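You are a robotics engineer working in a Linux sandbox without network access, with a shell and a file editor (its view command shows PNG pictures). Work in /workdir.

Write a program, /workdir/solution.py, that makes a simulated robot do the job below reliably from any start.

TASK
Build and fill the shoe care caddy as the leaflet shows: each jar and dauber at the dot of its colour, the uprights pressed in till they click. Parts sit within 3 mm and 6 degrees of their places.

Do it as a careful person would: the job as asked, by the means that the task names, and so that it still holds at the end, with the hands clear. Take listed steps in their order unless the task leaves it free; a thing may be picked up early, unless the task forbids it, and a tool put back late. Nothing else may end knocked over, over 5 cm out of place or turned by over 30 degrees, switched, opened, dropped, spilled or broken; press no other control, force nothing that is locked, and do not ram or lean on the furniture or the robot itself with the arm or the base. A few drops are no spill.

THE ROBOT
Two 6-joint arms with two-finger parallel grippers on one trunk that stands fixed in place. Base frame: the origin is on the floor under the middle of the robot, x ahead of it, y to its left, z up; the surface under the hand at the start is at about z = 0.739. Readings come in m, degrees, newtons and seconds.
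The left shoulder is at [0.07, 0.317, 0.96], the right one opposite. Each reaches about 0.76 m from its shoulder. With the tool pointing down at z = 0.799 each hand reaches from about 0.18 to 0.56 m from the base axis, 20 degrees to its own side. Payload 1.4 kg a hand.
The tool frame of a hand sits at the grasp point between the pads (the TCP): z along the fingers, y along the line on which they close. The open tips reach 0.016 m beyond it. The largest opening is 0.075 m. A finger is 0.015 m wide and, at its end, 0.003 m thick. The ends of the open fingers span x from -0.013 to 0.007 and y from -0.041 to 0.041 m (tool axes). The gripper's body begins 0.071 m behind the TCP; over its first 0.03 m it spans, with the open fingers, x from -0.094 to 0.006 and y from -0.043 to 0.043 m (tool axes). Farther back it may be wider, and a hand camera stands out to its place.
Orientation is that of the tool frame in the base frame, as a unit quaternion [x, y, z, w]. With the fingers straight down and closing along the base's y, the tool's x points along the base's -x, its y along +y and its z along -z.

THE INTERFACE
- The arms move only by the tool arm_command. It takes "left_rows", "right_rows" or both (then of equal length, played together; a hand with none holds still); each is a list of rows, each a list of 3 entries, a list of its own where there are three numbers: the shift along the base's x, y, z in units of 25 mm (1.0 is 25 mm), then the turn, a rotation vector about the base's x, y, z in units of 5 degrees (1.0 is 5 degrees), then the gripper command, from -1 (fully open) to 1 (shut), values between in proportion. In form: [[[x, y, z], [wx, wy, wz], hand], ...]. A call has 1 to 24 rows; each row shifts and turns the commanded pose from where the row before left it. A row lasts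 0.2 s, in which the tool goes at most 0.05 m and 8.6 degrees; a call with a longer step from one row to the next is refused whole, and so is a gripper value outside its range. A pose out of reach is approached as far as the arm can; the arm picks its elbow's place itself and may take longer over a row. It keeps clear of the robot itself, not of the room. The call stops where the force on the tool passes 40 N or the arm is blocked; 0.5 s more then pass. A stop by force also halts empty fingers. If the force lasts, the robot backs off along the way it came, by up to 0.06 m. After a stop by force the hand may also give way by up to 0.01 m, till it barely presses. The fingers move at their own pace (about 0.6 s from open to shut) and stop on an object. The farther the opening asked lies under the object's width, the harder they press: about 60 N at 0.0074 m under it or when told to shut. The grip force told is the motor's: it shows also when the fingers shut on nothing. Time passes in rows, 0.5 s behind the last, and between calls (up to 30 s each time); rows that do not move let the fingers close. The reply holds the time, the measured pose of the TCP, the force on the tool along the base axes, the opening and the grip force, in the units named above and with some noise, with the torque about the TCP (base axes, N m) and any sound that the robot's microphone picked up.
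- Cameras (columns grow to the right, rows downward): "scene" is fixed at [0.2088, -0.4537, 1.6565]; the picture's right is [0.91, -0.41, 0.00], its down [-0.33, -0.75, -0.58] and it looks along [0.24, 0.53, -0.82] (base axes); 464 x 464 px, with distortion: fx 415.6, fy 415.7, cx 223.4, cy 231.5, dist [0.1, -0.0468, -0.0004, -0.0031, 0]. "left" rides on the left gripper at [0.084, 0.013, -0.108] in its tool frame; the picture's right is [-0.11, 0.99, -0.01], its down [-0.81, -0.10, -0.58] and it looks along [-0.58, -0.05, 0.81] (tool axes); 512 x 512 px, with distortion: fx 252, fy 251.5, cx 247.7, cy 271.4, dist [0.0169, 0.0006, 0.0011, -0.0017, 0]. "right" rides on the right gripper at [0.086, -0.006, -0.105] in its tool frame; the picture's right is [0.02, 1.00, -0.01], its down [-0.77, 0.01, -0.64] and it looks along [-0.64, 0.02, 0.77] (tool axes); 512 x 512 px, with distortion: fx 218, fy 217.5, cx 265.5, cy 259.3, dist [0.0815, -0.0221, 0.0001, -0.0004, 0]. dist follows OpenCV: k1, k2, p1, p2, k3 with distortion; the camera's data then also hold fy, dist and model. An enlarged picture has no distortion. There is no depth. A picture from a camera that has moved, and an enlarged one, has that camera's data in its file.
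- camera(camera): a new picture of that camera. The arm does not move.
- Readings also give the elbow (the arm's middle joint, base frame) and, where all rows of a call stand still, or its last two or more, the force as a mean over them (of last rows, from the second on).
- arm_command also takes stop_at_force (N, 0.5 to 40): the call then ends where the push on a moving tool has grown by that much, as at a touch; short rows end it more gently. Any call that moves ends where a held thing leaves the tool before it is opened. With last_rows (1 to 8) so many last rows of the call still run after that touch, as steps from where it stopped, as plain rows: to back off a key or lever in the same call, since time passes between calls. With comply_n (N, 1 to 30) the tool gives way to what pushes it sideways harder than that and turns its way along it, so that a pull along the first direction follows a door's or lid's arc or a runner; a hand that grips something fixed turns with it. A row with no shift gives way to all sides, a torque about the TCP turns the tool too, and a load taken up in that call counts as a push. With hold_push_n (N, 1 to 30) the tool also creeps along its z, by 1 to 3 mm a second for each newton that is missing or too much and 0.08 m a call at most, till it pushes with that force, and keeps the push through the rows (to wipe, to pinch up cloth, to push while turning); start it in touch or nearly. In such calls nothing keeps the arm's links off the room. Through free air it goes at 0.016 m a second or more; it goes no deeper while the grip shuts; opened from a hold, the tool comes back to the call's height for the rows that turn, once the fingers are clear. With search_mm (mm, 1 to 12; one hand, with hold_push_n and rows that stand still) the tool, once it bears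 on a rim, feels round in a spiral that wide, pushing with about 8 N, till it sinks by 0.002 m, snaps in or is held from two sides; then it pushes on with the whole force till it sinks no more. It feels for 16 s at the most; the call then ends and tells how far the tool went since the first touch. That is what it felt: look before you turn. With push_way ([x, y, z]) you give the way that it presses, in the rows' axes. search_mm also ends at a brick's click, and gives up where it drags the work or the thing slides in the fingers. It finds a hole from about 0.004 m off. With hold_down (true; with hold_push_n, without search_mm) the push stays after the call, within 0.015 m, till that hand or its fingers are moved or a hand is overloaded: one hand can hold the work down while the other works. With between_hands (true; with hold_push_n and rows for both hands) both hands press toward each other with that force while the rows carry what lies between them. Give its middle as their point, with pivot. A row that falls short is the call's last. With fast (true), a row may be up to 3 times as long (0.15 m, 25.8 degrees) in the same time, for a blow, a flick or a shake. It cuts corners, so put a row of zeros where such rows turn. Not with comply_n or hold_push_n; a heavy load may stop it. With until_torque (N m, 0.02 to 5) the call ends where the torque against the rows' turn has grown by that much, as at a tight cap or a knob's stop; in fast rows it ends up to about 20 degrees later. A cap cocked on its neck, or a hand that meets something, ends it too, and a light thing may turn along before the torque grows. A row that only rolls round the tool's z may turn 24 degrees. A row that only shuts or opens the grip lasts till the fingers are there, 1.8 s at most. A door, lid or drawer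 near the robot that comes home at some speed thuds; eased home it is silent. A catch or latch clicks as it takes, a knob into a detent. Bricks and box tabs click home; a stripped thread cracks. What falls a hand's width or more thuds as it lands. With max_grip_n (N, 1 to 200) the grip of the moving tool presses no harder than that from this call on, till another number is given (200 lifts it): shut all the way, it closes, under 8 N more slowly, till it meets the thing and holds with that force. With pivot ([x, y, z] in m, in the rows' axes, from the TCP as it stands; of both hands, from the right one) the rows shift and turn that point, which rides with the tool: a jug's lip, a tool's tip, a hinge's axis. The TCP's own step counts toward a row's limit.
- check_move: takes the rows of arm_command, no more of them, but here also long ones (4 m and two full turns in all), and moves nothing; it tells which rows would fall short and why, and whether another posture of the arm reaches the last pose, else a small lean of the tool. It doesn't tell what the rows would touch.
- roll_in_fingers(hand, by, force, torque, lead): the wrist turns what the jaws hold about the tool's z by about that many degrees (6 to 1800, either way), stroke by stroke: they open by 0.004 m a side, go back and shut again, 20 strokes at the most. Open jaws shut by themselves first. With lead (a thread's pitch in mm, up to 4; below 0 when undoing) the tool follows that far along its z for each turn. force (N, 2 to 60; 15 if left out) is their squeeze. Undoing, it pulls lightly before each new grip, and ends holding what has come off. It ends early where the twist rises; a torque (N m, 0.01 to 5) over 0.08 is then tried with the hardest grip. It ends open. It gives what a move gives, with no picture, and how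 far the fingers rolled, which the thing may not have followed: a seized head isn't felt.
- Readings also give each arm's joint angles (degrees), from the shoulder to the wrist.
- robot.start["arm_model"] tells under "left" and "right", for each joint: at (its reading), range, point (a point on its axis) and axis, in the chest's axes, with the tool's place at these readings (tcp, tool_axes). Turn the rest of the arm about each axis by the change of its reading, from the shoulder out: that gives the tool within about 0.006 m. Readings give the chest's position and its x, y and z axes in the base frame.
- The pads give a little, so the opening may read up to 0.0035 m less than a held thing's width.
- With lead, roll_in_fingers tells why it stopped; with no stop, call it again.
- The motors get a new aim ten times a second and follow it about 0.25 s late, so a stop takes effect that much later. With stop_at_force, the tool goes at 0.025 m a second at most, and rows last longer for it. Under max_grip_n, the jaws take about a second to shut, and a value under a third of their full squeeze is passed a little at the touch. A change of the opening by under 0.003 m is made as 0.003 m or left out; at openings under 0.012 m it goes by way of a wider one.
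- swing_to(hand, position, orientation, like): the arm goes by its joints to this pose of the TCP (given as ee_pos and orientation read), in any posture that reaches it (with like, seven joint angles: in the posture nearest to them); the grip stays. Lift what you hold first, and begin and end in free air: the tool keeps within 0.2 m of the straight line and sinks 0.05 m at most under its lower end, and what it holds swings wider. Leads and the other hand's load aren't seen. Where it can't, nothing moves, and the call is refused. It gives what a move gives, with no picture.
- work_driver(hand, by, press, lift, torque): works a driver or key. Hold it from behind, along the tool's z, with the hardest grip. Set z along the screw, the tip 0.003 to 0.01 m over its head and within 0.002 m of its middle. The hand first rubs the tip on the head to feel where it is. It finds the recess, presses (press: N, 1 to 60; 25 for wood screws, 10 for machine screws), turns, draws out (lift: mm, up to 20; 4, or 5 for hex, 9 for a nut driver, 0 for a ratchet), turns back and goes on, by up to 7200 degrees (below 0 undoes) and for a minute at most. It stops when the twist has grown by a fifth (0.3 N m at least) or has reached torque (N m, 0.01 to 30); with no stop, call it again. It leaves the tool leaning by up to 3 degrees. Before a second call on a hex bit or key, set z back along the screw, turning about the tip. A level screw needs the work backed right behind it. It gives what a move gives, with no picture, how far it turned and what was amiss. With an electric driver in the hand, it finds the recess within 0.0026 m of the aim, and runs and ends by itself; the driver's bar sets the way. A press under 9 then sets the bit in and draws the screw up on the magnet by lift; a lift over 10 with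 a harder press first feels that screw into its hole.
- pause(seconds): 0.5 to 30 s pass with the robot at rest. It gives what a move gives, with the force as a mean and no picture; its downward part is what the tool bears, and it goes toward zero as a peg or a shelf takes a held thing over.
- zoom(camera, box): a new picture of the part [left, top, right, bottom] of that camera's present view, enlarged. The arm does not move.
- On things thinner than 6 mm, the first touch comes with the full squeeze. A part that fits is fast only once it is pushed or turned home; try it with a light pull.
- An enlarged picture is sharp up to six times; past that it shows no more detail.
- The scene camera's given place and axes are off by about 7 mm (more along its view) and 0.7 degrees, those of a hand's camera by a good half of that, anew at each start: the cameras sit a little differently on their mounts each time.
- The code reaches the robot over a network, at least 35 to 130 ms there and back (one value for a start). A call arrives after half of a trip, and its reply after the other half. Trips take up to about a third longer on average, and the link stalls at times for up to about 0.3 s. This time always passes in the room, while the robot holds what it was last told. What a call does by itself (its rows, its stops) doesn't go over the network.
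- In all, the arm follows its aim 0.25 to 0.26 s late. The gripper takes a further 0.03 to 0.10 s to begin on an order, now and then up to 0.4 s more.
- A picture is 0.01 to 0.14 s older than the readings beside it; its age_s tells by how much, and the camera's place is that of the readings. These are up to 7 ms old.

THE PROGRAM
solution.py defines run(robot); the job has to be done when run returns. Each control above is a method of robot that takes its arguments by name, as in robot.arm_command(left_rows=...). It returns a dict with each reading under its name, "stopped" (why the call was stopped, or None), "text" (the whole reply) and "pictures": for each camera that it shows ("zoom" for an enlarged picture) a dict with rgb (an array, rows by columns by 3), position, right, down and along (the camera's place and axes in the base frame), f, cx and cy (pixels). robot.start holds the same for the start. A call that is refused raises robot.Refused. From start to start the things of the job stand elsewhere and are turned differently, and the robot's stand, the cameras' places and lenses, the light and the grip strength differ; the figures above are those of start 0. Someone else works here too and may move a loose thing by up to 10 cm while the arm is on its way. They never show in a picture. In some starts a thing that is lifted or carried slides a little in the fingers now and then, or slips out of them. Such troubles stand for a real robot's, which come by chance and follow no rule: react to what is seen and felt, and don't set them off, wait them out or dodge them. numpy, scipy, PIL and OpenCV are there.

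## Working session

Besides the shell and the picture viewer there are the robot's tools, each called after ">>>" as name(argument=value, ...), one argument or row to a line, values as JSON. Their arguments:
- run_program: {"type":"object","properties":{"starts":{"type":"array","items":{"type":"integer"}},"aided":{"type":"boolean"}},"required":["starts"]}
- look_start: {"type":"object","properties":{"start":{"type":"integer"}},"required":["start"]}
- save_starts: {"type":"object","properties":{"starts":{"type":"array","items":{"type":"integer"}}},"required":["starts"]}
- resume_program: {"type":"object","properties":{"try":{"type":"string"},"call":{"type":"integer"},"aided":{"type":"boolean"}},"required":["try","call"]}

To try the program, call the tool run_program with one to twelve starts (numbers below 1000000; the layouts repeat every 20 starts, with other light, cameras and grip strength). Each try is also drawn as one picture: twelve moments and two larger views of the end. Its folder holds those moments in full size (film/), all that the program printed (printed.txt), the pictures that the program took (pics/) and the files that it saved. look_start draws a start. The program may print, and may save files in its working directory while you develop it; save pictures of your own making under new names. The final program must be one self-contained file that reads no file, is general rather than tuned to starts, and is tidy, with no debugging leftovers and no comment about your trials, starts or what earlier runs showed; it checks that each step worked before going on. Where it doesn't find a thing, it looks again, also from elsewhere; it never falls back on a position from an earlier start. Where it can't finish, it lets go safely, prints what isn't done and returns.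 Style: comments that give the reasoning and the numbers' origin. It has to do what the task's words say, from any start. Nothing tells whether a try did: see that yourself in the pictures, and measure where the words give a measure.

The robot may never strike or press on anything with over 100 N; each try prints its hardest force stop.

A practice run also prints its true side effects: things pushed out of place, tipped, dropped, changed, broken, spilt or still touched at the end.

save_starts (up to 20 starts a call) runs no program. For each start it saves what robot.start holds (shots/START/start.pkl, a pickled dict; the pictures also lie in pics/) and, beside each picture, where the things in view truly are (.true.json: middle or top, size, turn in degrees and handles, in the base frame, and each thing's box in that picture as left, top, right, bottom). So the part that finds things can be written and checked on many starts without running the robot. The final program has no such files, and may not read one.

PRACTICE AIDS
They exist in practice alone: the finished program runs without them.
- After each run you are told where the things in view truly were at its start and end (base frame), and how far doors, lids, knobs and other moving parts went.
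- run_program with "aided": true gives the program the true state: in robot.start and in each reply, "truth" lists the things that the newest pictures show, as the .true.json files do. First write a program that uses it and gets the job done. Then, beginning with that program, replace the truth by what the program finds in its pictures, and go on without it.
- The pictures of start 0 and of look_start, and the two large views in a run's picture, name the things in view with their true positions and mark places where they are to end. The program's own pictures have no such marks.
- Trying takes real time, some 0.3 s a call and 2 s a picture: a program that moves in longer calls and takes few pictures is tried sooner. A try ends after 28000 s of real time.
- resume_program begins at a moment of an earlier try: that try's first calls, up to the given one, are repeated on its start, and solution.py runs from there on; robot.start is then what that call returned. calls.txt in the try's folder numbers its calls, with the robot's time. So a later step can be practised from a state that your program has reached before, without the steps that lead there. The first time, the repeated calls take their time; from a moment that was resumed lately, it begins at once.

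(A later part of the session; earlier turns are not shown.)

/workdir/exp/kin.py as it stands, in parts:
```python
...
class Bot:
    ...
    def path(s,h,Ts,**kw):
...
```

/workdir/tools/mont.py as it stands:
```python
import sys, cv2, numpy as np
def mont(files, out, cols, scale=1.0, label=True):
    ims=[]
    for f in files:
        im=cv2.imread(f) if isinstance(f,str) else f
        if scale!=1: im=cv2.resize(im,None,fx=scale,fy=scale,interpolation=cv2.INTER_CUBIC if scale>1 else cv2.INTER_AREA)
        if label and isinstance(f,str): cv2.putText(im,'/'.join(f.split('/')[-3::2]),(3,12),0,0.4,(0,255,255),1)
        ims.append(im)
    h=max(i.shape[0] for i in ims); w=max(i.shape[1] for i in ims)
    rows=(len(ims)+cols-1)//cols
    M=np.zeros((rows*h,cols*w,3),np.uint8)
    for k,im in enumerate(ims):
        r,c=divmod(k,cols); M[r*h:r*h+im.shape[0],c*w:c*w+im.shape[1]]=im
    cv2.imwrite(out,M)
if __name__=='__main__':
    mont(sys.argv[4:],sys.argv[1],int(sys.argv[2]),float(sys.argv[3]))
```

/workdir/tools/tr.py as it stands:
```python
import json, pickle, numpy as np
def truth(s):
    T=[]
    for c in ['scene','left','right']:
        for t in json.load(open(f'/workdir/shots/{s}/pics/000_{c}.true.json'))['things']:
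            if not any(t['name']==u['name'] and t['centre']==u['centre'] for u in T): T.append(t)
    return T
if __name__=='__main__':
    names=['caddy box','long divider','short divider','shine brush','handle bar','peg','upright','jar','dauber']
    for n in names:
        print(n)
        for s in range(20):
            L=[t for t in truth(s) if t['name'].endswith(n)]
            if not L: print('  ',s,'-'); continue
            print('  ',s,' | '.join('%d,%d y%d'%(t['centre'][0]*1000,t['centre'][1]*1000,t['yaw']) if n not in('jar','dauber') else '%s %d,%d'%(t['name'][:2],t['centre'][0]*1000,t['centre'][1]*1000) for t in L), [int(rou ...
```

```bash
cd /workdir && ls runs/009_start13/pics runs/008_start17/pics runs/005_start13/pics | grep png | tr '\n' ' '; python tools/mont.py tmp/m1.png 3 1 $(ls runs/009_start13/pics/*zoom*.png); python -c "
import json
d=json.load(open('shots/0/pics/000_scene.true.json'))
for t in d['things']: print(t)
print([k for k in d])
" | cut -c1-330
```

```text
000_left.png 000_right.png 000_scene.png 010_right.png 018_right.png 019_left.png 020_zoom.png 021_scene.png 022_zoom.png 033_right.png 040_right.png 041_left.png 042_zoom.png 043_scene.png 044_zoom.png 056_right.png 063_right.png 064_left.png 065_zoom.png 066_scene.png 067_zoom.png 080_left.png 088_left.png 089_right.png 090_zoom.png 091_scene.png 092_zoom.png 093_right.png 094_zoom.png 106_left.png 113_left.png 114_right.png 115_zoom.png 116_scene.png 117_zoom.png 119_left.png 120_right.png 121_zoom.png 122_scene.png 123_zoom.png 124_right.png 125_zoom.png 000_left.png 000_right.png 000_scene.png 007_left.png 009_left.png 010_left.png 011_zoom.png 014_left.png 015_left.png 016_zoom.png 018_left.png 019_left.png 020_zoom.png 021_left.png 022_zoom.png 023_left.png 024_zoom.png 025_left.png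 027_zoom.png 029_left.png 033_left.png 036_left.png 038_left.png 042_left.png 044_left.png 047_left.png 049_left.png 052_zoom.png 056_right.png 058_right.png 059_right.png 060_zoom.png 063_right.png 064_right.png 065_zoom.png 067_right.png 068_right.png 069_zoom.png 070_right.png 071_zoom.png 072_right.png 073_zoom.png 074_right.png 076_zoom.png 078_right.png 082_right.png 085_right.png 087_right.png 091_right.png 093_right.png 096_right.png 098_right.png 000_left.png 000_right.png 000_scene.png 004_scene.png 005_zoom.png 006_scene.png 007_zoom.png 009_scene.png 010_zoom.png 012_scene.png 013_zoom.png 021_right.png 023_right.png 026_right.png 028_right.png 030_right.png 032_right.png 034_right.png 037_right.png 039_right.png 041_right.png 043_right.png 045_right.png 048_right.png 050_right.png 052_right.png 054_right.png 056_right.png 059_right.png 061_right.png 063_right.png 065_right.png 067_right.png 068_scene.png 069_zoom.png {'name': 'caddy box', 'centre': [0.378, 0.208, 0.758], 'size': [0.294, 0.171, 0.038], 'yaw': -174.0, 'tilt': 0, 'foot_top_z': [0.739, 0.777], 'box': [110, 177, 238, 274]}
{'name': 'long divider', 'centre': [0.431, -0.074, 0.759], 'size': [0.218, 0.005, 0.03], 'yaw': -118.0, 'tilt': 0, 'foot_top_z': [0.744, 0.774], 'box': [235, 259, 241, 327]}
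{'name': 'short divider', 'centre': [0.348, -0.05, 0.759], 'size': [0.005, 0.08, 0.03], 'yaw': 152.0, 'tilt': 0, 'foot_top_z': [0.744, 0.774], 'box': [199, 288, 204, 325]}
{'name': 'short divider', 'centre': [0.385, -0.069, 0.759], 'size': [0.005, 0.08, 0.03], 'yaw': 152.0, 'tilt': 0, 'foot_top_z': [0.744, 0.774], 'box': [217, 289, 222, 326]}
{'name': 'shine brush', 'centre': [0.682, -0.233, 0.763], 'size': [0.195, 0.049, 0.048], 'yaw': -178.0, 'tilt': 0, 'foot_top_z': [0.739, 0.787], 'box': [328, 290, 409, 333]}
{'name': 'handle bar', 'centre': [0.641, 0.178, 0.747], 'size': [0.303, 0.038, 0.017], 'yaw': -98.0, 'tilt': 0, 'foot_top_z': [0.739, 0.756], 'box': [243, 162, 293, 248]}
{'name': 'black cream jar', 'centre': [0.569, 0.565, 0.763], 'size': [0.053, 0.053, 0.048], 'yaw': 86.0, 'tilt': 0, 'foot_top_z': [0.739, 0.787], 'box': [183, 111, 200, 133]}
{'name': 'black cream dauber', 'centre': [0.406, 0.426, 0.796], 'size': [0.026, 0.026, 0.104], 'yaw': -102.0, 'tilt': 0, 'foot_top_z': [0.744, 0.848], 'box': [149, 140, 160, 166]}
{'name': 'brown cream jar', 'centre': [0.615, 0.459, 0.763], 'size': [0.053, 0.053, 0.048], 'yaw': -103.0, 'tilt': 0, 'foot_top_z': [0.739, 0.787], 'box': [209, 127, 227, 150]}
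{'name': 'brown cream dauber', 'centre': [0.407, 0.484, 0.796], 'size': [0.026, 0.026, 0.104], 'yaw': -92.0, 'tilt': 0, 'foot_top_z': [0.744, 0.848], 'box': [143, 127, 155, 153]}
{'name': 'red cream jar', 'centre': [0.282, 0.511, 0.763], 'size': [0.053, 0.053, 0.048], 'yaw': -123.0, 'tilt': 0, 'foot_top_z': [0.739, 0.787], 'box': [98, 146, 119, 169]}
{'name': 'red cream dauber', 'centre': [0.405, 0.368, 0.796], 'size': [0.026, 0.026, 0.104], 'yaw': 56.0, 'tilt': 0, 'foot_top_z': [0.744, 0.848], 'box': [156, 154, 167, 179]}
{'name': 'peg', 'centre': [0.55, 0.019, 0.752], 'size': [0.017, 0.06, 0.017], 'yaw': -63.0, 'tilt': 0, 'foot_top_z': [0.743, 0.76], 'box': [255, 247, 271, 265]}
{'name': 'peg', 'centre': [0.572, -0.024, 0.752], 'size': [0.017, 0.06, 0.017], 'yaw': -63.0, 'tilt': 0, 'foot_top_z': [0.743, 0.76], 'box': [270, 257, 287, 276]}
{'name': 'upright', 'centre': [0.476, 0.472, 0.824], 'size': [0.017, 0.042, 0.159], 'yaw': -89.0, 'tilt': 0, 'foot_top_z': [0.744, 0.903], 'box': [163, 108, 180, 152]}
{'name': 'upright', 'centre': [0.474, 0.377, 0.824], 'size': [0.017, 0.042, 0.159], 'yaw': -90.0, 'tilt': 0, 'foot_top_z': [0.744, 0.903], 'box': [174, 129, 193, 173]}
['time_s', 'things']
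```

View /workdir/tmp/m1.png

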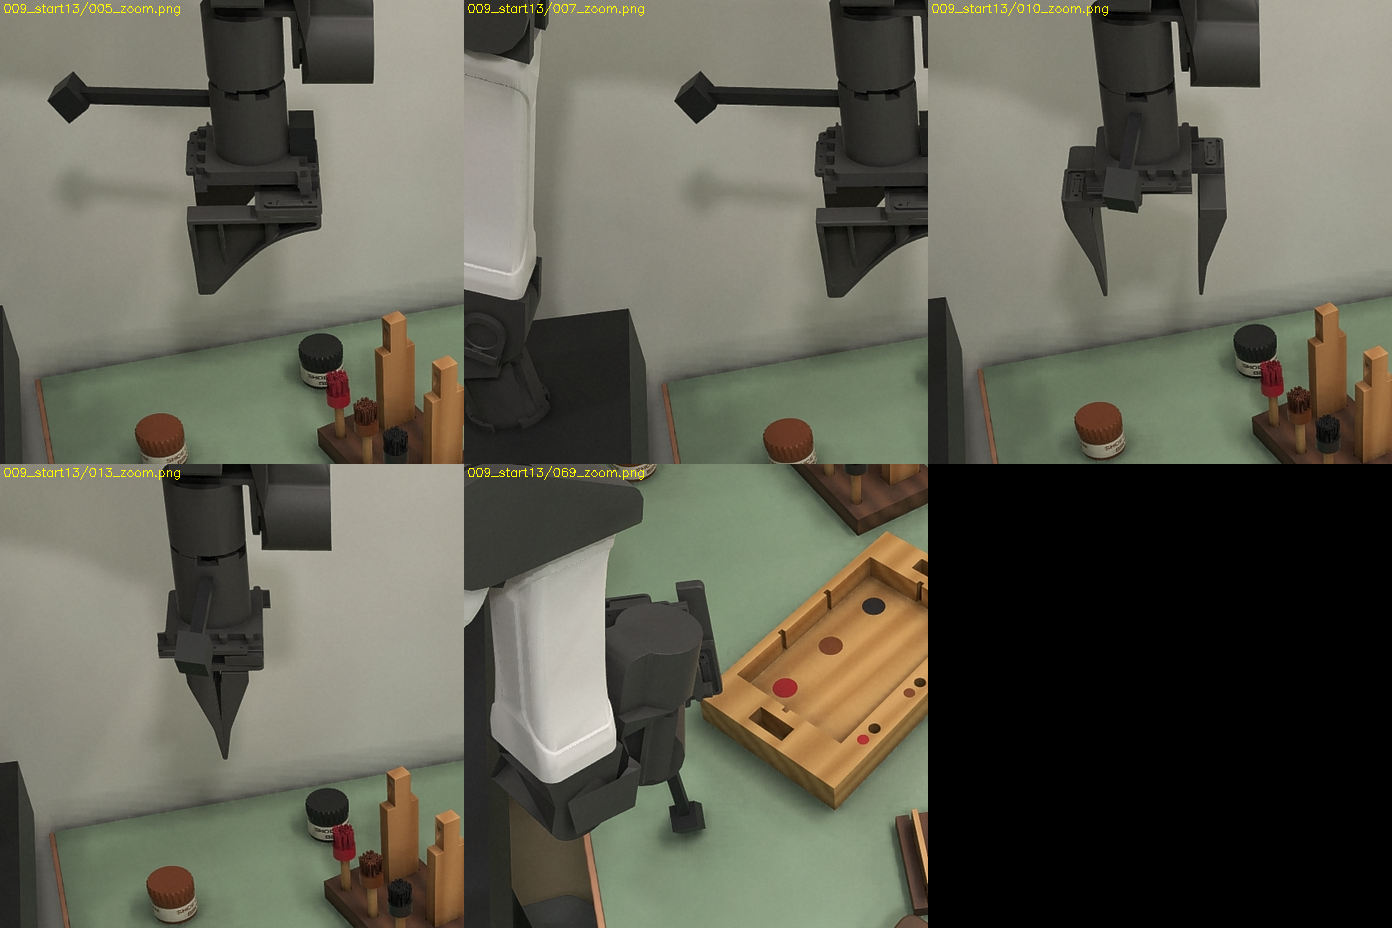

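View /workdir/start0/pics/000_scene.png

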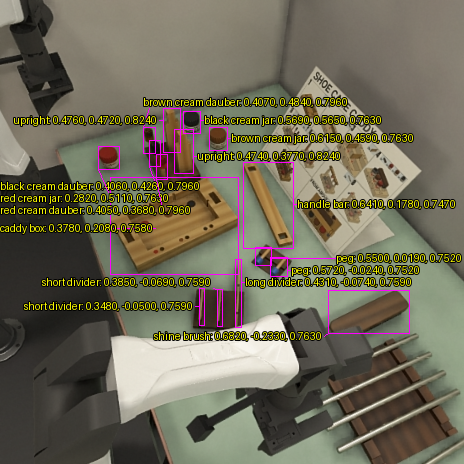

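```bash
cd /workdir && P=runs/008_start17/pics; python tools/mont.py tmp/m1.png 3 1 $P/009_left.png $P/018_left.png $P/029_left.png $P/052_zoom.png $P/058_right.png $P/067_right.png; python tools/mont.py tmp/m2.png 4 0.75 $P/011_zoom.png $P/020_zoom.png $P/022_zoom.png $P/024_zoom.png $P/027_zoom.png $P/069_zoom.png $P/071_zoom.png $P/073_zoom.png; python tools/tr.py | cut -c1-110
```

```text
caddy box
   0 378,208 y-174 [294, 171, 38] 0.739
   1 427,195 y-11 [275, 160, 36] 0.741
   2 398,-25 y-39 [285, 166, 37] 0.731
   3 417,-36 y-97 [267, 155, 35] 0.737
   4 462,-29 y89 [297, 173, 38] 0.735
   5 354,17 y103 [266, 155, 34] 0.738
   6 396,-30 y5 [299, 174, 39] 0.734
   7 403,-56 y-7 [283, 165, 37] 0.739
   8 484,103 y-89 [279, 162, 36] 0.733
   9 448,-66 y64 [283, 165, 37] 0.734
   10 427,61 y86 [295, 172, 38] 0.736
   11 415,5 y-122 [276, 161, 36] 0.737
   12 457,-274 y-134 [299, 174, 39] 0.736
   13 465,-10 y-142 [260, 151, 34] 0.733
   14 513,-52 y-107 [274, 160, 36] 0.735
   15 305,-15 y75 [282, 164, 37] 0.731
   16 447,-40 y170 [288, 168, 37] 0.734
   17 318,213 y-44 [273, 159, 35] 0.735
   18 375,54 y106 [283, 165, 37] 0.73
   19 380,238 y9 [290, 169, 38] 0.741
long divider
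   0 431,-74 y-118 [218, 5, 30] 
   1 418,-138 y-128 [203, 5, 28] 
   2 384,-280 y-133 [211, 5, 29] 
   3 507,-284 y-93 [197, 5, 27] 
   4 469,-313 y-90 [219, 5, 30] 
   5 508,-224 y-100 [196, 5, 27] 
   6 449,-309 y-89 [221, 5, 30] 
   7 407,-361 y-107 [209, 5, 28] 
   8 519,-183 y-63 [206, 5, 28] 
   9 391,-319 y-80 [209, 5, 29] 
   10 416,-226 y-79 [218, 5, 30] 
   11 525,-354 y-113 [204, 5, 28] 
   12 259,-445 y-127 [221, 5, 30] 
   13 541,-221 y-94 [192, 5, 26] 
   14 492,-324 y-93 [203, 5, 28] 
   15 425,-281 y-90 [209, 5, 28] 
   16 417,-296 y-102 [213, 5, 29] 
   17 581,70 y-61 [202, 5, 27] 
   18 560,-173 y-78 [209, 5, 28] 
   19 396,-48 y-80 [214, 5, 29] 
short divider
   0 348,-50 y152 | 385,-69 y152 [5, 80, 30] 
   1 355,-89 y142 | 387,-114 y-39 [5, 75, 28] 
   2 325,-223 y137 | 355,-252 y137 [5, 78, 29] 
   3 431,-274 y177 | 469,-276 y177 [5, 73, 27] 
   4 384,-313 y-180 | 426,-313 y179 [5, 81, 30] 
   5 432,-212 y170 | 470,-218 y170 [5, 73, 27] 
   6 364,-311 y-179 | 406,-310 y-179 [5, 82, 30] 
   7 329,-337 y163 | 368,-349 y163 [5, 77, 28] 
   8 447,-219 y-153 | 483,-201 y-153 [5, 76, 28] 
   9 291,-336 y-170 | 331,-329 y-170 [5, 77, 29] 
   10 332,-242 y-169 | 374,-234 y-169 [5, 81, 30] 
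   11 456,-314 y157 | 492,-330 y157 [5, 75, 28] 
   12 186,-400 y143 | 220,-426 y143 [5, 82, 30] 
   13 466,-216 y176 | 504,-219 y176 [5, 71, 26] 
   14 413,-330 y177 | 453,-331 y177 [5, 75, 28] 
   15 344,-281 y180 | 384,-281 y180 [5, 77, 28] 
   16 310,-271 y172 | 351,-277 y172 [5, 79, 29] 
   17 512,32 y-151 | 547,51 y-151 [5, 75, 27] 
   18 480,-189 y-168 | 520,-181 y11 [5, 77, 28] 
   19 314,-62 y-170 | 355,-55 y-171 [5, 79, 29] 
shine brush
   0 682,-233 y-178 [195, 49, 48] 
   1 380,-285 y9 [182, 46, 45] 
   2 702,-375 y-109 [188, 47, 46] 
   3 530,-473 y-5 [177, 44, 43] 
   4 525,-475 y171 [196, 49, 48] 
   5 603,-363 y25 [176, 44, 43] 
   6 291,-418 y-175 [198, 49, 48] 
   7 529,-457 y156 [187, 47, 46] 
   8 617,-339 y4 [184, 46, 45] 
   9 409,-479 y0 [187, 47, 46] 
   10 414,-382 y-5 [195, 49, 48] 
   11 318,-387 y-78 [183, 46, 45] 
   12 197,-588 y-17 [198, 49, 48] 
   13 389,-342 y-140 [172, 43, 42] 
   14 521,-492 y1 [182, 45, 44] 
   15 652,-437 y-6 [187, 47, 46] 
   16 346,-480 y-20 [191, 48, 47] 
   17 695,-32 y35 [181, 45, 44] 
   18 523,-368 y-8 [187, 47, 46] 
   19 363,-229 y22 [192, 48, 47] 
handle bar
   0 641,178 y-98 [303, 38, 17] 
   1 626,277 y81 [283, 36, 16] 
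   2 601,-61 y-94 [293, 37, 16] 
   3 659,-19 y126 [274, 35, 15] 
   4 699,125 y88 [305, 38, 17] 
   5 613,-35 y-106 [273, 34, 15] 
   6 655,125 y-107 [307, 39, 17] 
   7 611,-111 y-111 [291, 37, 16] 
   8 631,229 y-99 [287, 36, 16] 
   9 638,-42 y-112 [291, 37, 16] 
   10 606,124 y-83 [303, 38, 17] 
   11 661,64 y-97 [284, 36, 16] 
   12 256,-149 y59 [308, 39, 17] 
   13 685,62 y100 [267, 34, 15] 
   14 650,-59 y-99 [282, 36, 16] 
   15 577,-87 y-129 [290, 37, 16] 
   16 641,14 y80 [296, 37, 17] 
   17 589,320 y-34 [281, 35, 16] 
   18 545,151 y94 [291, 37, 16] 
   19 599,386 y-87 [298, 38, 17] 
peg
   0 550,19 y-63 | 572,-24 y-63 [17, 60, 17] 
   1 635,-59 y-86 | 639,-108 y-86 [16, 56, 16] 
   2 524,-255 y-107 | 508,-307 y-107 [16, 58, 16] 
   3 628,-297 y-90 | 628,-348 y-90 [15, 55, 15] 
   4 641,-196 y-91 | 640,-246 y-91 [17, 61, 17] 
   5 698,-161 y-103 | 687,-210 y-103 [15, 54, 15] 
   6 528,-249 y-87 | 530,-295 y-87 [17, 61, 17] 
   7 651,-323 y-119 | 625,-371 y-117 [16, 58, 16] 
   8 667,-111 y-69 | 687,-161 y-69 [16, 57, 16] 
   9 539,-350 y-137 | 502,-386 y-137 [16, 58, 16] 
   10 569,-167 y-113 | 550,-212 y-113 [17, 60, 17] 
   11 619,-270 y-72 | 635,-321 y-72 [16, 57, 16] 
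   12 370,-471 y-119 | 345,-515 y-119 [17, 61, 17] 
   13 637,-226 y-130 | 604,-265 y-130 [15, 53, 15] 
   14 606,-288 y-120 | 579,-334 y-120 [16, 56, 16] 
   15 573,-264 y-73 | 586,-308 y-73 [16, 58, 16] 
   16 691,-331 y-118 | 667,-376 y-118 [17, 59, 17] 
   17 614,199 y-57 | 641,158 y-57 [16, 56, 16] 
   18 663,-115 y-92 | 661,-165 y-92 [16, 58, 16] 
   19 516,77 y-86 | 520,29 y-86 [17, 59, 17] 
upright
   0 476,472 y-89 | 474,377 y-90 [17, 42, 159] 
   1 500,457 y108 | 527,372 y-73 [16, 40, 148] 
   2 597,283 y74 | 571,194 y74 [16, 41, 154] 
   3 489,207 y32 | 416,161 y32 [15, 38, 144] 
   4 562,277 y86 | 556,181 y86 [17, 43, 160] 
   5 494,382 y104 | 515,298 y104 [15, 38, 143] 
   6 539,298 y72 | 509,206 y72 [17, 43, 161] 
   7 535,196 y83 | 523,105 y86 [16, 41, 152] 
   8 345,379 y106 | 370,292 y106 [16, 40, 150] 
   9 577,206 y58 | 528,129 y58 [16, 41, 153] 
   10 453,361 y87 | 448,266 y87 [17, 42, 159] 
   11 564,302 y-90 | 567,212 y92 [16, 40, 149] 
   12 482,123 y-121 | 435,39 y61 [17, 43, 161] 
   13 527,299 y111 | 557,220 y111 [15, 37, 140] 
   14 523,247 y62 | 482,168 y62 [16, 39, 148] 
   15 527,283 y72 | 499,196 y72 [16, 41, 152] 
   16 547,190 y56 | 496,112 y56 [17, 41, 155] 
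   17 296,573 y94 | 301,485 y96 [16, 39, 147] 
   18 386,370 y105 | 410,282 y105 [16, 41, 153] 
   19 407,544 y106 | 433,453 y106 [17, 42, 156] 
jar
   0 bl 569,565 | br 615,459 | re 282,511 [53, 53, 48] 
   1 bl 558,591 | br 610,493 | re 364,578 [49, 49, 45] 
   2 bl 383,399 | br 769,323 | re 527,410 [51, 51, 46] 
   3 bl 382,341 | br 561,359 | re 801,280 [48, 48, 43] 
   4 bl 413,395 | br 628,360 | re 724,326 [53, 53, 48] 
   5 bl 576,350 | br 440,462 | re 248,389 [48, 48, 43] 
   6 bl 551,402 | br 420,404 | re 664,343 [54, 54, 48] 
   7 bl 437,280 | br 665,134 | re 622,262 [51, 51, 46] 
   8 bl 571,481 | br 334,491 | re 454,402 [50, 50, 45] 
   9 bl 732,191 | br 546,349 | re 368,306 [51, 51, 46] 
   10 bl 611,367 | br 317,336 | re 723,429 [53, 53, 48] 
   11 bl 420,396 | br 705,373 | re 712,248 [50, 50, 45] 
   12 bl 527,206 | br 724,-167 | re 749,71 [54, 54, 48] 
   13 bl 471,414 | br 290,316 | re 647,252 [47, 47, 42] 
   14 bl 416,352 | br 698,314 | re 549,352 [49, 49, 44] 
   15 bl 375,354 | br 653,250 | re 745,349 [51, 51, 46] 
   16 bl 464,345 | br 682,308 | re 772,239 [52, 52, 47] 
   17 bl 361,689 | re 158,616 [49, 49, 44] 
   18 bl 686,425 | br 418,494 | re 516,484 [51, 51, 46] 
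   19 bl 433,633 | br 522,597 | re 264,601 [52, 52, 47] 
dauber
   0 bl 406,426 | br 407,484 | re 405,368 [26, 26, 104] 
   1 bl 453,395 | br 436,446 | re 469,343 [25, 25, 97] 
   2 bl 536,311 | br 520,257 | re 504,203 [26, 26, 100] 
   3 bl 419,237 | br 374,208 | re 464,265 [24, 24, 94] 
   4 bl 486,175 | br 493,292 | re 490,233 [27, 27, 105] 
   5 bl 457,274 | br 444,325 | re 431,376 [24, 24, 94] 
   6 bl 440,217 | br 477,330 | re 458,274 [27, 27, 105] 
   7 bl 463,159 | br 456,103 | re 470,214 [25, 25, 100] 
   8 bl 310,265 | br 295,318 | re 280,371 [25, 25, 98] 
   9 bl 467,155 | br 497,203 | re 527,250 [25, 25, 100] 
   10 bl 385,376 | br 378,259 | re 382,318 [27, 27, 104] 
   11 bl 499,309 | br 503,200 | re 501,254 [25, 25, 97] 
   12 bl 426,167 | br 397,115 | re 368,63 [27, 27, 105] 
   13 bl 504,190 | br 486,238 | re 467,286 [23, 23, 92] 
   14 bl 421,190 | br 471,286 | re 446,238 [25, 25, 97] 
   15 bl 450,260 | br 433,207 | re 467,313 [25, 25, 100] 
   16 bl 497,236 | br 466,188 | re 434,141 [26, 26, 102] 
   17 bl 232,579 | br 238,471 | re 235,525 [25, 25, 96] 
   18 bl 334,309 | br 348,255 | re 319,363 [25, 25, 100] 
   19 bl 355,480 | br 339,535 | re 371,425 [26, 26, 102] 
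```

View /workdir/tmp/m1.png

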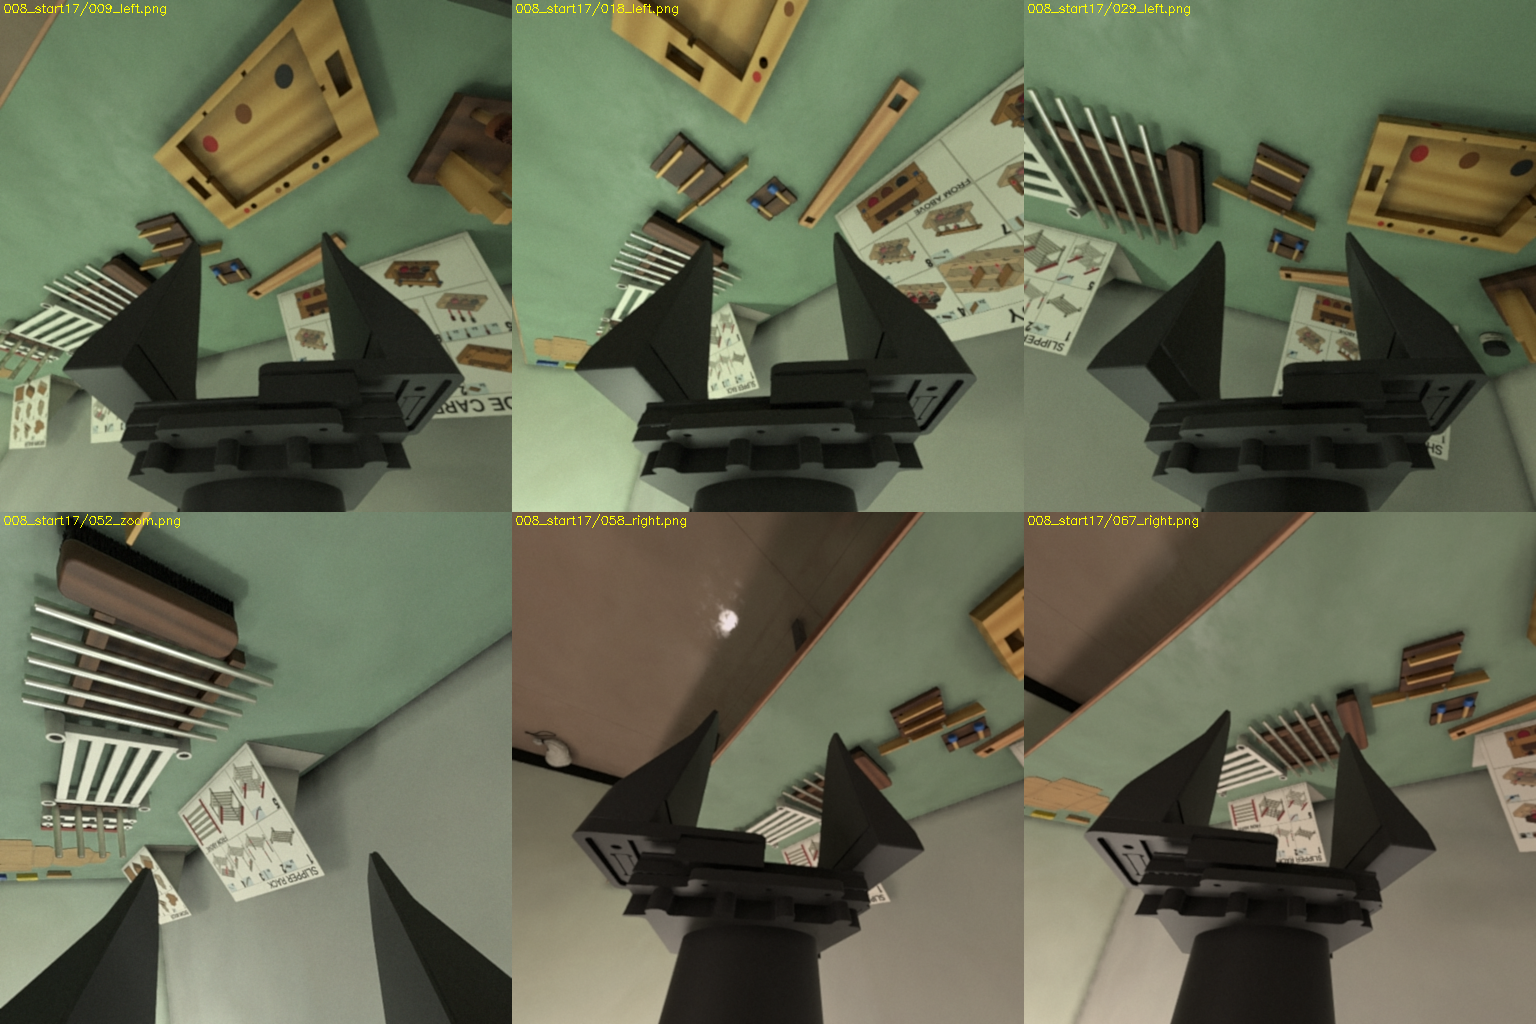

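View /workdir/tmp/m2.png

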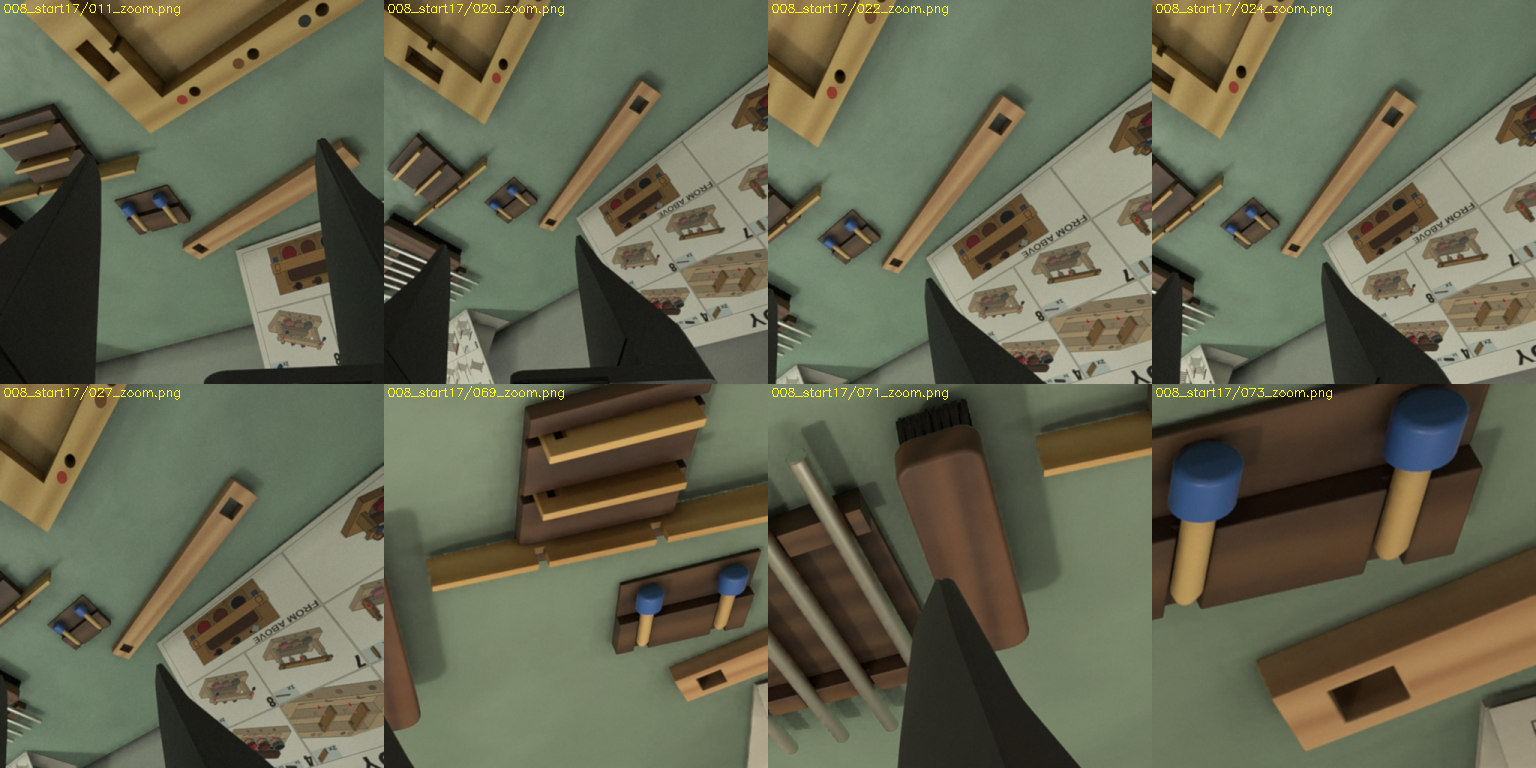

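```bash
cd /workdir && ls runs/002_start0/pics runs/003_start6/pics | grep png | tr '\n' ' '; P=runs/005_start13/pics; python tools/mont.py tmp/m2.png 4 0.75 $P/018_right.png $P/020_zoom.png $P/040_right.png $P/042_zoom.png $P/063_right.png $P/065_zoom.png $P/088_left.png $P/090_zoom.png  $P/113_left.png $P/115_zoom.png $P/119_left.png $P/121_zoom.png; ls tmp
```

```text
000_left.png 000_right.png 000_scene.png 001_zoom.png 002_zoom.png 003_zoom.png 004_zoom.png 005_zoom.png 006_zoom.png 007_zoom.png 008_zoom.png 009_zoom.png 010_zoom.png 011_zoom.png 000_left.png 000_right.png 000_scene.png 076_scene.png 077_zoom.png 078_zoom.png 079_zoom.png 080_zoom.png 081_zoom.png 082_zoom.png 083_zoom.png 084_zoom.png 085_zoom.png 086_zoom.png a.png
b.png
cal.pkl
cal2.pkl
m1.png
m2.png
```

View /workdir/tmp/m2.png

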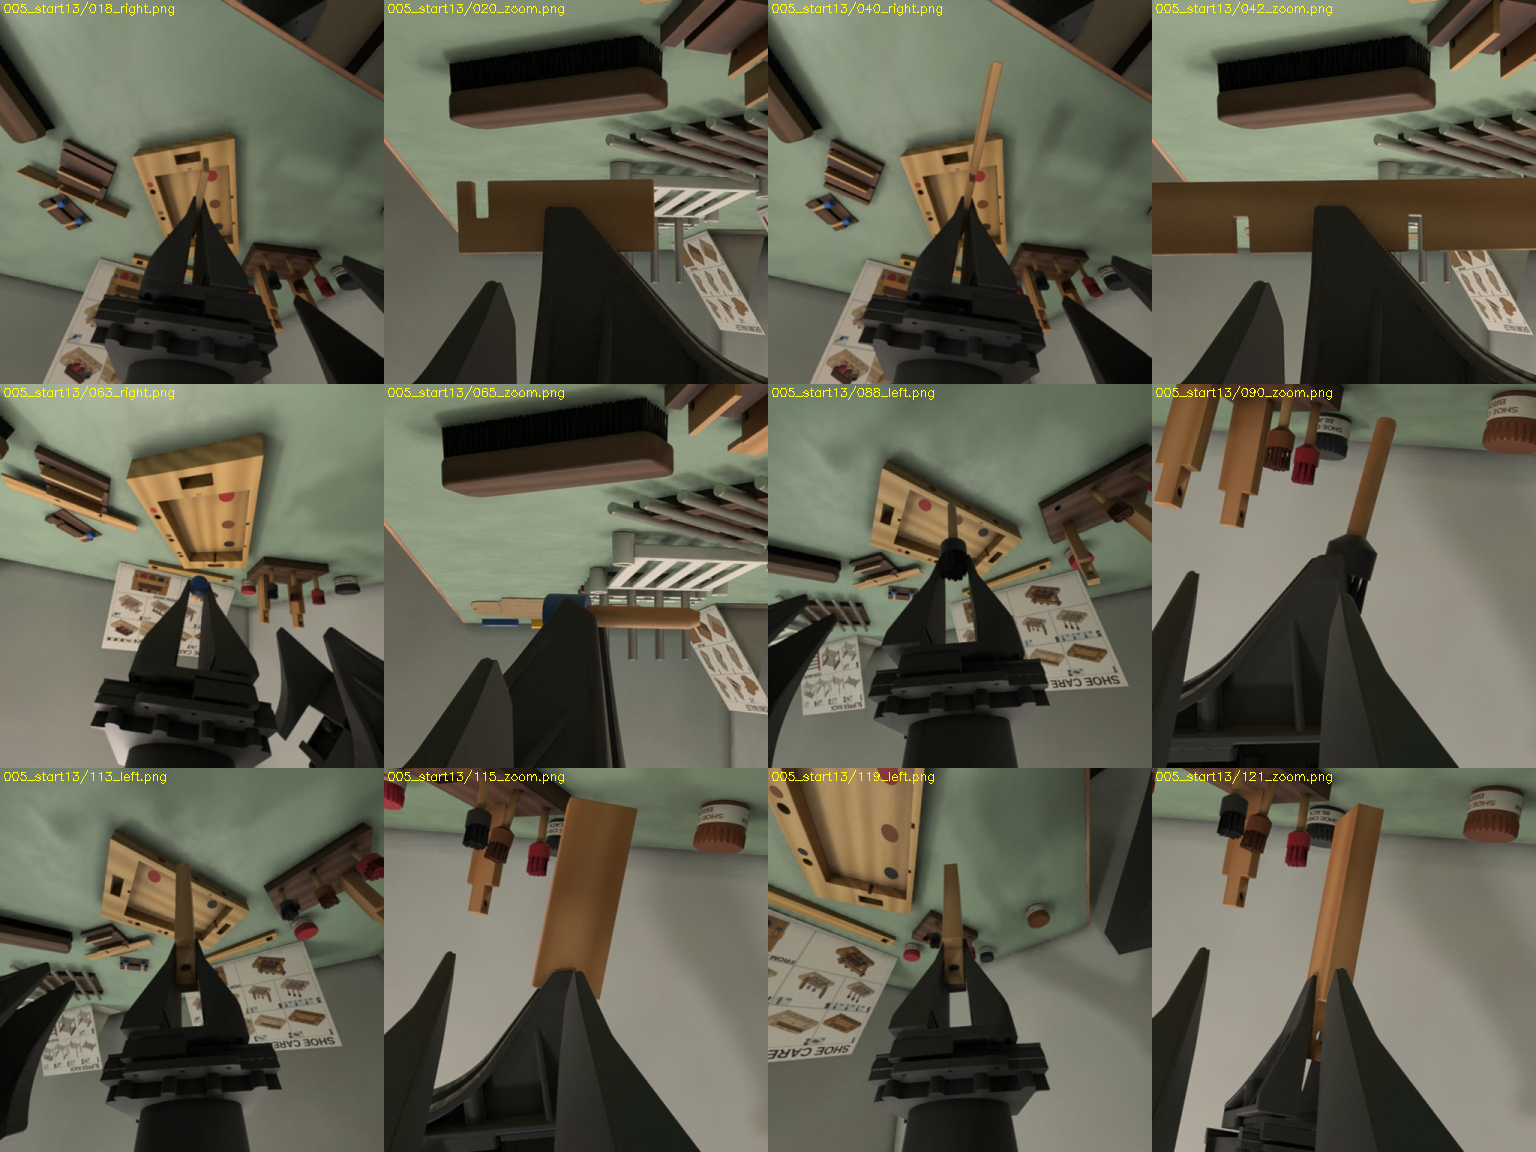

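```bash
cd /workdir && cat exp/cal4.py exp/cal1.py && python -c "
import pickle
L=pickle.load(open('runs/008_start17/log.pkl','rb'))
print([ (l['h'][0],l['tag']) for l in L])
for l in L[1:3]:
    print({k:v for k,v in l['pic'].items() if k!='rgb'}, l['box'])
print(L[1]['r'])
"
```

```text
exec(open('cal3.py').read().split('for (st,h)')[0])
for (st,h),(B,s,res) in out.items():
    Q=[];G=[];Tc=[];X=[];dQ=[];prev=None
    for e,Tr,T,M in res:
        q=canon(h,e['r'][h+'_joint angles']); Q.append(q); G.append(grav(h,q)); Tc.append(T); X.append(inv(fk(h,q))@Tr); dQ.append(np.sign(q-prev) if prev is not None else q*0); prev=q
    X0=pose(Rot.from_matrix([x[:3,:3] for x in X]).mean().as_matrix(),np.mean([x[:3,3] for x in X],0))
    y=[];cols={k:[] for k in 'joint cam base basetilt scale links sag back tcprot jpos wrot'.split()}
    for r,q,g,dq in zip(res,Q,G,dQ):
        Tr,T=r[1],r[2]; c=Tr[:3,3]; F=frames(h,q); tcp=F[-1][:3,3]
        y.append(np.r_[(T[:3,3]-c)*1000,logR(T[:3,:3]@Tr[:3,:3].T)/D*5])
        rot=lambda a,p:np.r_[np.cross(a,c-p)*D*1000,a*5]; tr=lambda a:np.r_[a,0,0,0]
        J=[rot(F[j][:3,AX[j]],F[j][:3,3]) for j in range(6)]
        cols['joint'].append(J); cols['cam'].append([rot(a,c) for a in Tr[:3,:3].T]+[tr(a) for a in Tr[:3,:3].T])
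        cols['base'].append([tr(a) for a in np.eye(3)]+[rot(np.eye(3)[2],B[:3,3])]); cols['basetilt'].append([rot(a,F[0][:3,3]) for a in np.eye(3)[:2]])
        cols['scale'].append([tr(c-B[:3,3])]); cols['links'].append([tr(a) for k in range(5) for a in F[k][:3,:3].T])
        cols['sag'].append([J[j]*g[j] for j in range(1,5)]); cols['back'].append([J[j]*dq[j] for j in range(6)])
        cols['tcprot'].append([rot(F[j][:3,AX[j]],tcp) for j in (0,1,4,5)]); cols['wrot'].append([rot(a,tcp) for a in np.eye(3)])
        cols['jpos'].append([J[j]*f(q[j]) for j in range(6) for f in (np.sin,np.cos)])
    y=np.ravel(y); print(st,h)
    for use in ['joint cam','joint cam base','joint cam links','joint cam tcprot','joint cam base links sag back','joint cam base basetilt sag back','joint cam base sag back jpos','joint cam base basetilt links scale sag back jpos']:
        A=np.hstack([np.vstack([np.array(c).T for c in cols[k]]) for k in use.split()])
        x=np.linalg.solve(A.T@A+0.02*np.eye(A.shape[1]),A.T@y); r=(y-A@x).reshape(-1,6)
        print('  ',r.std(0)/[1,1,1,5,5,5],use, x if 'tcprot' in use else '')
from vis import *
import sys; sys.path.insert(0,'/workdir/tools')
from mont import mont
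np.set_printoptions(precision=2,suppress=True,linewidth=200)
sol,segs,cir=boxmodel(BOXP); P,Tn,cnt=samples(segs,cir); print(len(sol),len(segs),len(P))
out={}
for st in (13,5,4):
    L=pickle.load(open(f'/workdir/runs/004_start{st}/log.pkl','rb')); ims=[]
    b=[t for t in L[0]['truth'] if t['name']=='caddy box'][0]; s=b['size'][0]/277.5
    B=pose(Rz(b['yaw']*D),b['centre'][:2]+[b['foot_top_z'][0]]); S=np.diag([s,s,s,1])
    for h in SIDE:
        E=np.eye(4); res=[]
        for e in L:
            if e['tag'] or e['h']!=h: continue
            v=View(e['pic']); m=gripmask(v)
            best=None
            for k in range(12):
                E2=E@pose(rv(np.random.randn(3)*0.04*(k>0)))
                r=fit(v,inv(v.T@E2)@B@S,P,Tn,sol,mask=m)
                if best is None or r[1]>best[1]: best=r
                if best[1]>0.62: break
            M,q,rms=best
            Tc=B@inv(M@np.linalg.inv(S)); 
            if q>0.55: E=inv(v.T)@Tc; res.append((e,v.T,Tc,M))
            if len(res)<4: print(st,h,round(q,2),round(rms,2),(Tc[:3,3]-v.T[:3,3])*1000,logR(Tc[:3,:3]@v.T[:3,:3].T)/D); ims.append(draw(v,M,P,Tn,sol)[:600])
        print(len(res)); out[st,h]=(B,s,res)
pickle.dump(out,open('/workdir/tmp/cal.pkl','wb'))
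mont(ims[1:5],'/workdir/tmp/a.png',2,0.8)
[('l', 'survey'), ('l', 'survey'), ('l', 'fingers'), ('l', 'survey'), ('l', 'fingers'), ('l', 'survey'), ('l', 'part'), ('l', 'part'), ('l', 'part'), ('l', 'part'), ('l', 'survey'), ('l', 'survey'), ('l', 'cal'), ('l', 'cal'), ('l', 'cal'), ('l', 'cal'), ('l', 'cal'), ('l', 'cal'), ('l', 'leaflet'), ('r', 'survey'), ('r', 'survey'), ('r', 'fingers'), ('r', 'survey'), ('r', 'fingers'), ('r', 'survey'), ('r', 'part'), ('r', 'part'), ('r', 'part'), ('r', 'part'), ('r', 'survey'), ('r', 'survey'), ('r', 'cal'), ('r', 'cal'), ('r', 'cal'), ('r', 'cal'), ('r', 'cal'), ('r', 'cal')]
{'position': array([0.1978, 0.217 , 1.1148]), 'right': array([-0.2612,  0.9644, -0.042 ]), 'down': array([0.697 , 0.2186, 0.6829]), 'along': array([ 0.6678,  0.1491, -0.7292]), 'f': 228.7, 'cx': 268.1, 'cy': 262.2, 'fy': 228.1, 'dist': array([ 0.0656, -0.021 ,  0.0008, -0.0019,  0.    ]), 'model': 'radial', 'age_s': 0.055} None
{'position': array([0.1978, 0.217 , 1.1148]), 'right': array([-0.2612,  0.9644, -0.042 ]), 'down': array([0.697 , 0.2185, 0.6829]), 'along': array([ 0.6678,  0.1491, -0.7292]), 'f': 548.1, 'cx': 293.7, 'cy': 256.7, 'age_s': 0.038} [np.float64(144.10471552702154), np.float64(154.74512612916635), np.float64(359.50067225388904), np.float64(370.1410828560339)]
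{'stopped': None, 'time': 8.9, 'left_ee_pos': [0.289, 0.2277, 1.0185], 'left_orientation': [-0.169, 0.984, -0.017, 0.047], 'left_wrist_force': [1.1, -0.6, 0.0], 'left_moment': [-0.01, 0.02, 0.01], 'left_grip_width': 0.0751, 'left_grip_force': 0.2, 'left_joint angles': [12.1, -3.8, 0.0, 98.9, 79.0, 90.2, 31.6], 'left_elbow': [0.063, 0.2991, 1.2229], 'right_ee_pos': [0.2758, -0.2641, 1.0278], 'right_orientation': [-0.087, 0.991, 0.007, 0.103], 'right_wrist_force': [0.4, -1.0, -0.5], 'right_moment': [-0.05, 0.03, 0.01], 'right_grip_width': 0.0751, 'right_grip_force': 0.1, 'right_joint angles': [9.6, -11.8, 0.0, 103.3, 76.6, 90.1, -0.6], 'right_elbow': [0.0261, -0.306, 1.2182], "left joints allow a turn about the tool's z of": [160.0, -90.0], 'chest position': [-0.0, -0.0, 0.9601], 'chest axes': [[1.0, 0.0, 0.0], [0.0, 1.0, 0.0], [0.0, 0.0, 1.0]]}
```

>>> save_starts(
  starts=[22,23,42,43,37,29],
)

```text
shots/22: start.pkl, pics/000_scene.true.json, pics/000_right.true.json, pics/000_left.true.json
shots/23: start.pkl, pics/000_scene.true.json, pics/000_right.true.json, pics/000_left.true.json
shots/42: start.pkl, pics/000_scene.true.json, pics/000_right.true.json, pics/000_left.true.json
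shots/43: start.pkl, pics/000_scene.true.json, pics/000_right.true.json, pics/000_left.true.json
shots/37: start.pkl, pics/000_scene.true.json, pics/000_right.true.json, pics/000_left.true.json
shots/29: start.pkl, pics/000_scene.true.json, pics/000_right.true.json, pics/000_left.true.json
```

```bash
cd /workdir && python -c "
import sys; sys.path.insert(0,'tools')
from tr import truth
for s in (2,22,42,3,23,43,17,37):
    print(s,' '.join('%s:%d,%d,%d'%(''.join(w[:2] for w in t['name'].replace('cream ','').split()),t['centre'][0]*1000,t['centre'][1]*1000,t['yaw'])+('T%d'%t['tilt'] if t['tilt']>2 else '') for t in sorted(truth(s),key=lambda t:t['name'])), [t['size'][0] for t in truth(s) if 'box' in t['name']])
"; sed -n 1,12p exp/cal3.py
```

```text
2 blda:536,311,132 blja:383,399,-88 brda:520,257,61 brja:769,323,-99 cabo:398,-25,-39 haba:601,-61,-94 lodi:384,-280,-133 pe:524,-255,-107 pe:508,-307,-107 reda:504,203,-38 reja:527,410,26 shbr:702,-375,-109 shdi:325,-223,137 shdi:355,-252,137 up:597,283,74 up:571,194,74 [0.285]
22 blda:536,311,132 blja:383,399,-88 brda:520,257,61 brja:769,323,-99 cabo:398,-25,-39 haba:601,-61,-94 lodi:384,-280,-133 pe:524,-255,-107 pe:508,-307,-107 reda:504,203,-38 reja:527,410,26 shbr:702,-375,-109 shdi:325,-223,137 shdi:355,-252,137 up:597,283,74 up:571,194,74 [0.285]
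42 blda:536,311,132 blja:383,399,-88 brda:520,257,61 brja:769,323,-99 cabo:398,-25,-39 haba:601,-61,-94 lodi:384,-280,-133 pe:524,-255,-107 pe:508,-307,-107 reda:504,203,-38 reja:527,410,26 shbr:702,-375,-109 shdi:325,-223,137 shdi:355,-252,137 up:597,283,74 up:571,194,74 [0.285]
3 blda:419,237,57 blja:382,341,37 brda:374,208,-3 brja:561,359,168 cabo:417,-36,-97 haba:659,-19,126 lodi:507,-284,-93 pe:628,-297,-90 pe:628,-348,-90 reda:464,265,14 reja:801,280,137 shbr:530,-473,-5 shdi:431,-274,177 shdi:469,-276,177 up:489,207,32 up:416,161,32 [0.267]
23 blda:419,237,57 blja:382,341,37 brda:374,209,-3 brja:560,359,168 cabo:417,-36,-97 haba:659,-19,126 lodi:507,-284,-93 pe:628,-297,-90 pe:628,-348,-90 reda:464,265,14 reja:801,280,137 shbr:530,-473,-5 shdi:431,-274,177 shdi:469,-276,177 up:489,207,32 up:416,161,32 [0.267]
43 blda:419,237,57 blja:382,341,37 brda:374,208,-3 brja:561,359,168 cabo:417,-36,-97 haba:659,-19,126 lodi:507,-284,-93 pe:628,-297,-90 pe:628,-348,-90 reda:464,265,14 reja:801,280,137 shbr:530,-473,-5 shdi:431,-274,177 shdi:469,-276,177 up:489,207,32 up:416,161,32 [0.267]
17 blda:232,579,-28 blja:361,689,-127 brda:238,471,41 cabo:318,213,-44 daho:275,527,-86 haba:589,320,-34 lodi:581,70,-61 pe:614,199,-57 pe:641,158,-57 reda:235,525,-88 reja:158,616,-40 shbr:695,-32,35 shdi:512,32,-151 shdi:547,51,-151 up:296,573,94 up:301,485,96 [0.273]
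37 blda:232,579,-28 blja:361,689,-127 brda:238,471,41 brja:112,512,85 cabo:318,213,-44 haba:589,320,-34 lodi:581,70,-61 pe:614,199,-57 pe:641,158,-57 reda:235,525,-88 reja:158,616,-40 shbr:695,-32,35 shdi:512,32,-151 shdi:547,51,-151 up:296,573,94 up:301,485,96 [0.273]
from vis import *
from scipy.optimize import least_squares
np.set_printoptions(precision=2,suppress=True,linewidth=200)
out=pickle.load(open('/workdir/tmp/cal2.pkl','rb'))
AX=[2,1,1,1,2,0]
def grav(h,q):
    F=frames(h,q); ms=[(1,1.5,(0,0,.13)),(2,1.0,(.12,0,.05)),(3,.46,(.05,0,.04)),(4,.35,(0,0,0)),(5,.7,(.04,0,0))]
    return np.array([sum(F[j][:3,AX[j]]@np.cross(app(F[k],c)-F[j][:3,3],[0,0,-9.8*m]) for k,m,c in ms if k>=j) for j in range(6)])
for (st,h),(B,s,res) in out.items():
    Q=[];G=[];Tc=[];X=[];dQ=[];err=[];prev=None
    for e,Tr,T,M in res:
        q=canon(h,e['r'][h+'_joint angles']); Q.append(q); G.append(grav(h,q)); Tc.append(T); X.append(inv(fk(h,q))@Tr); dQ.append(np.sign(q-prev) if prev is not None else q*0); prev=q
```

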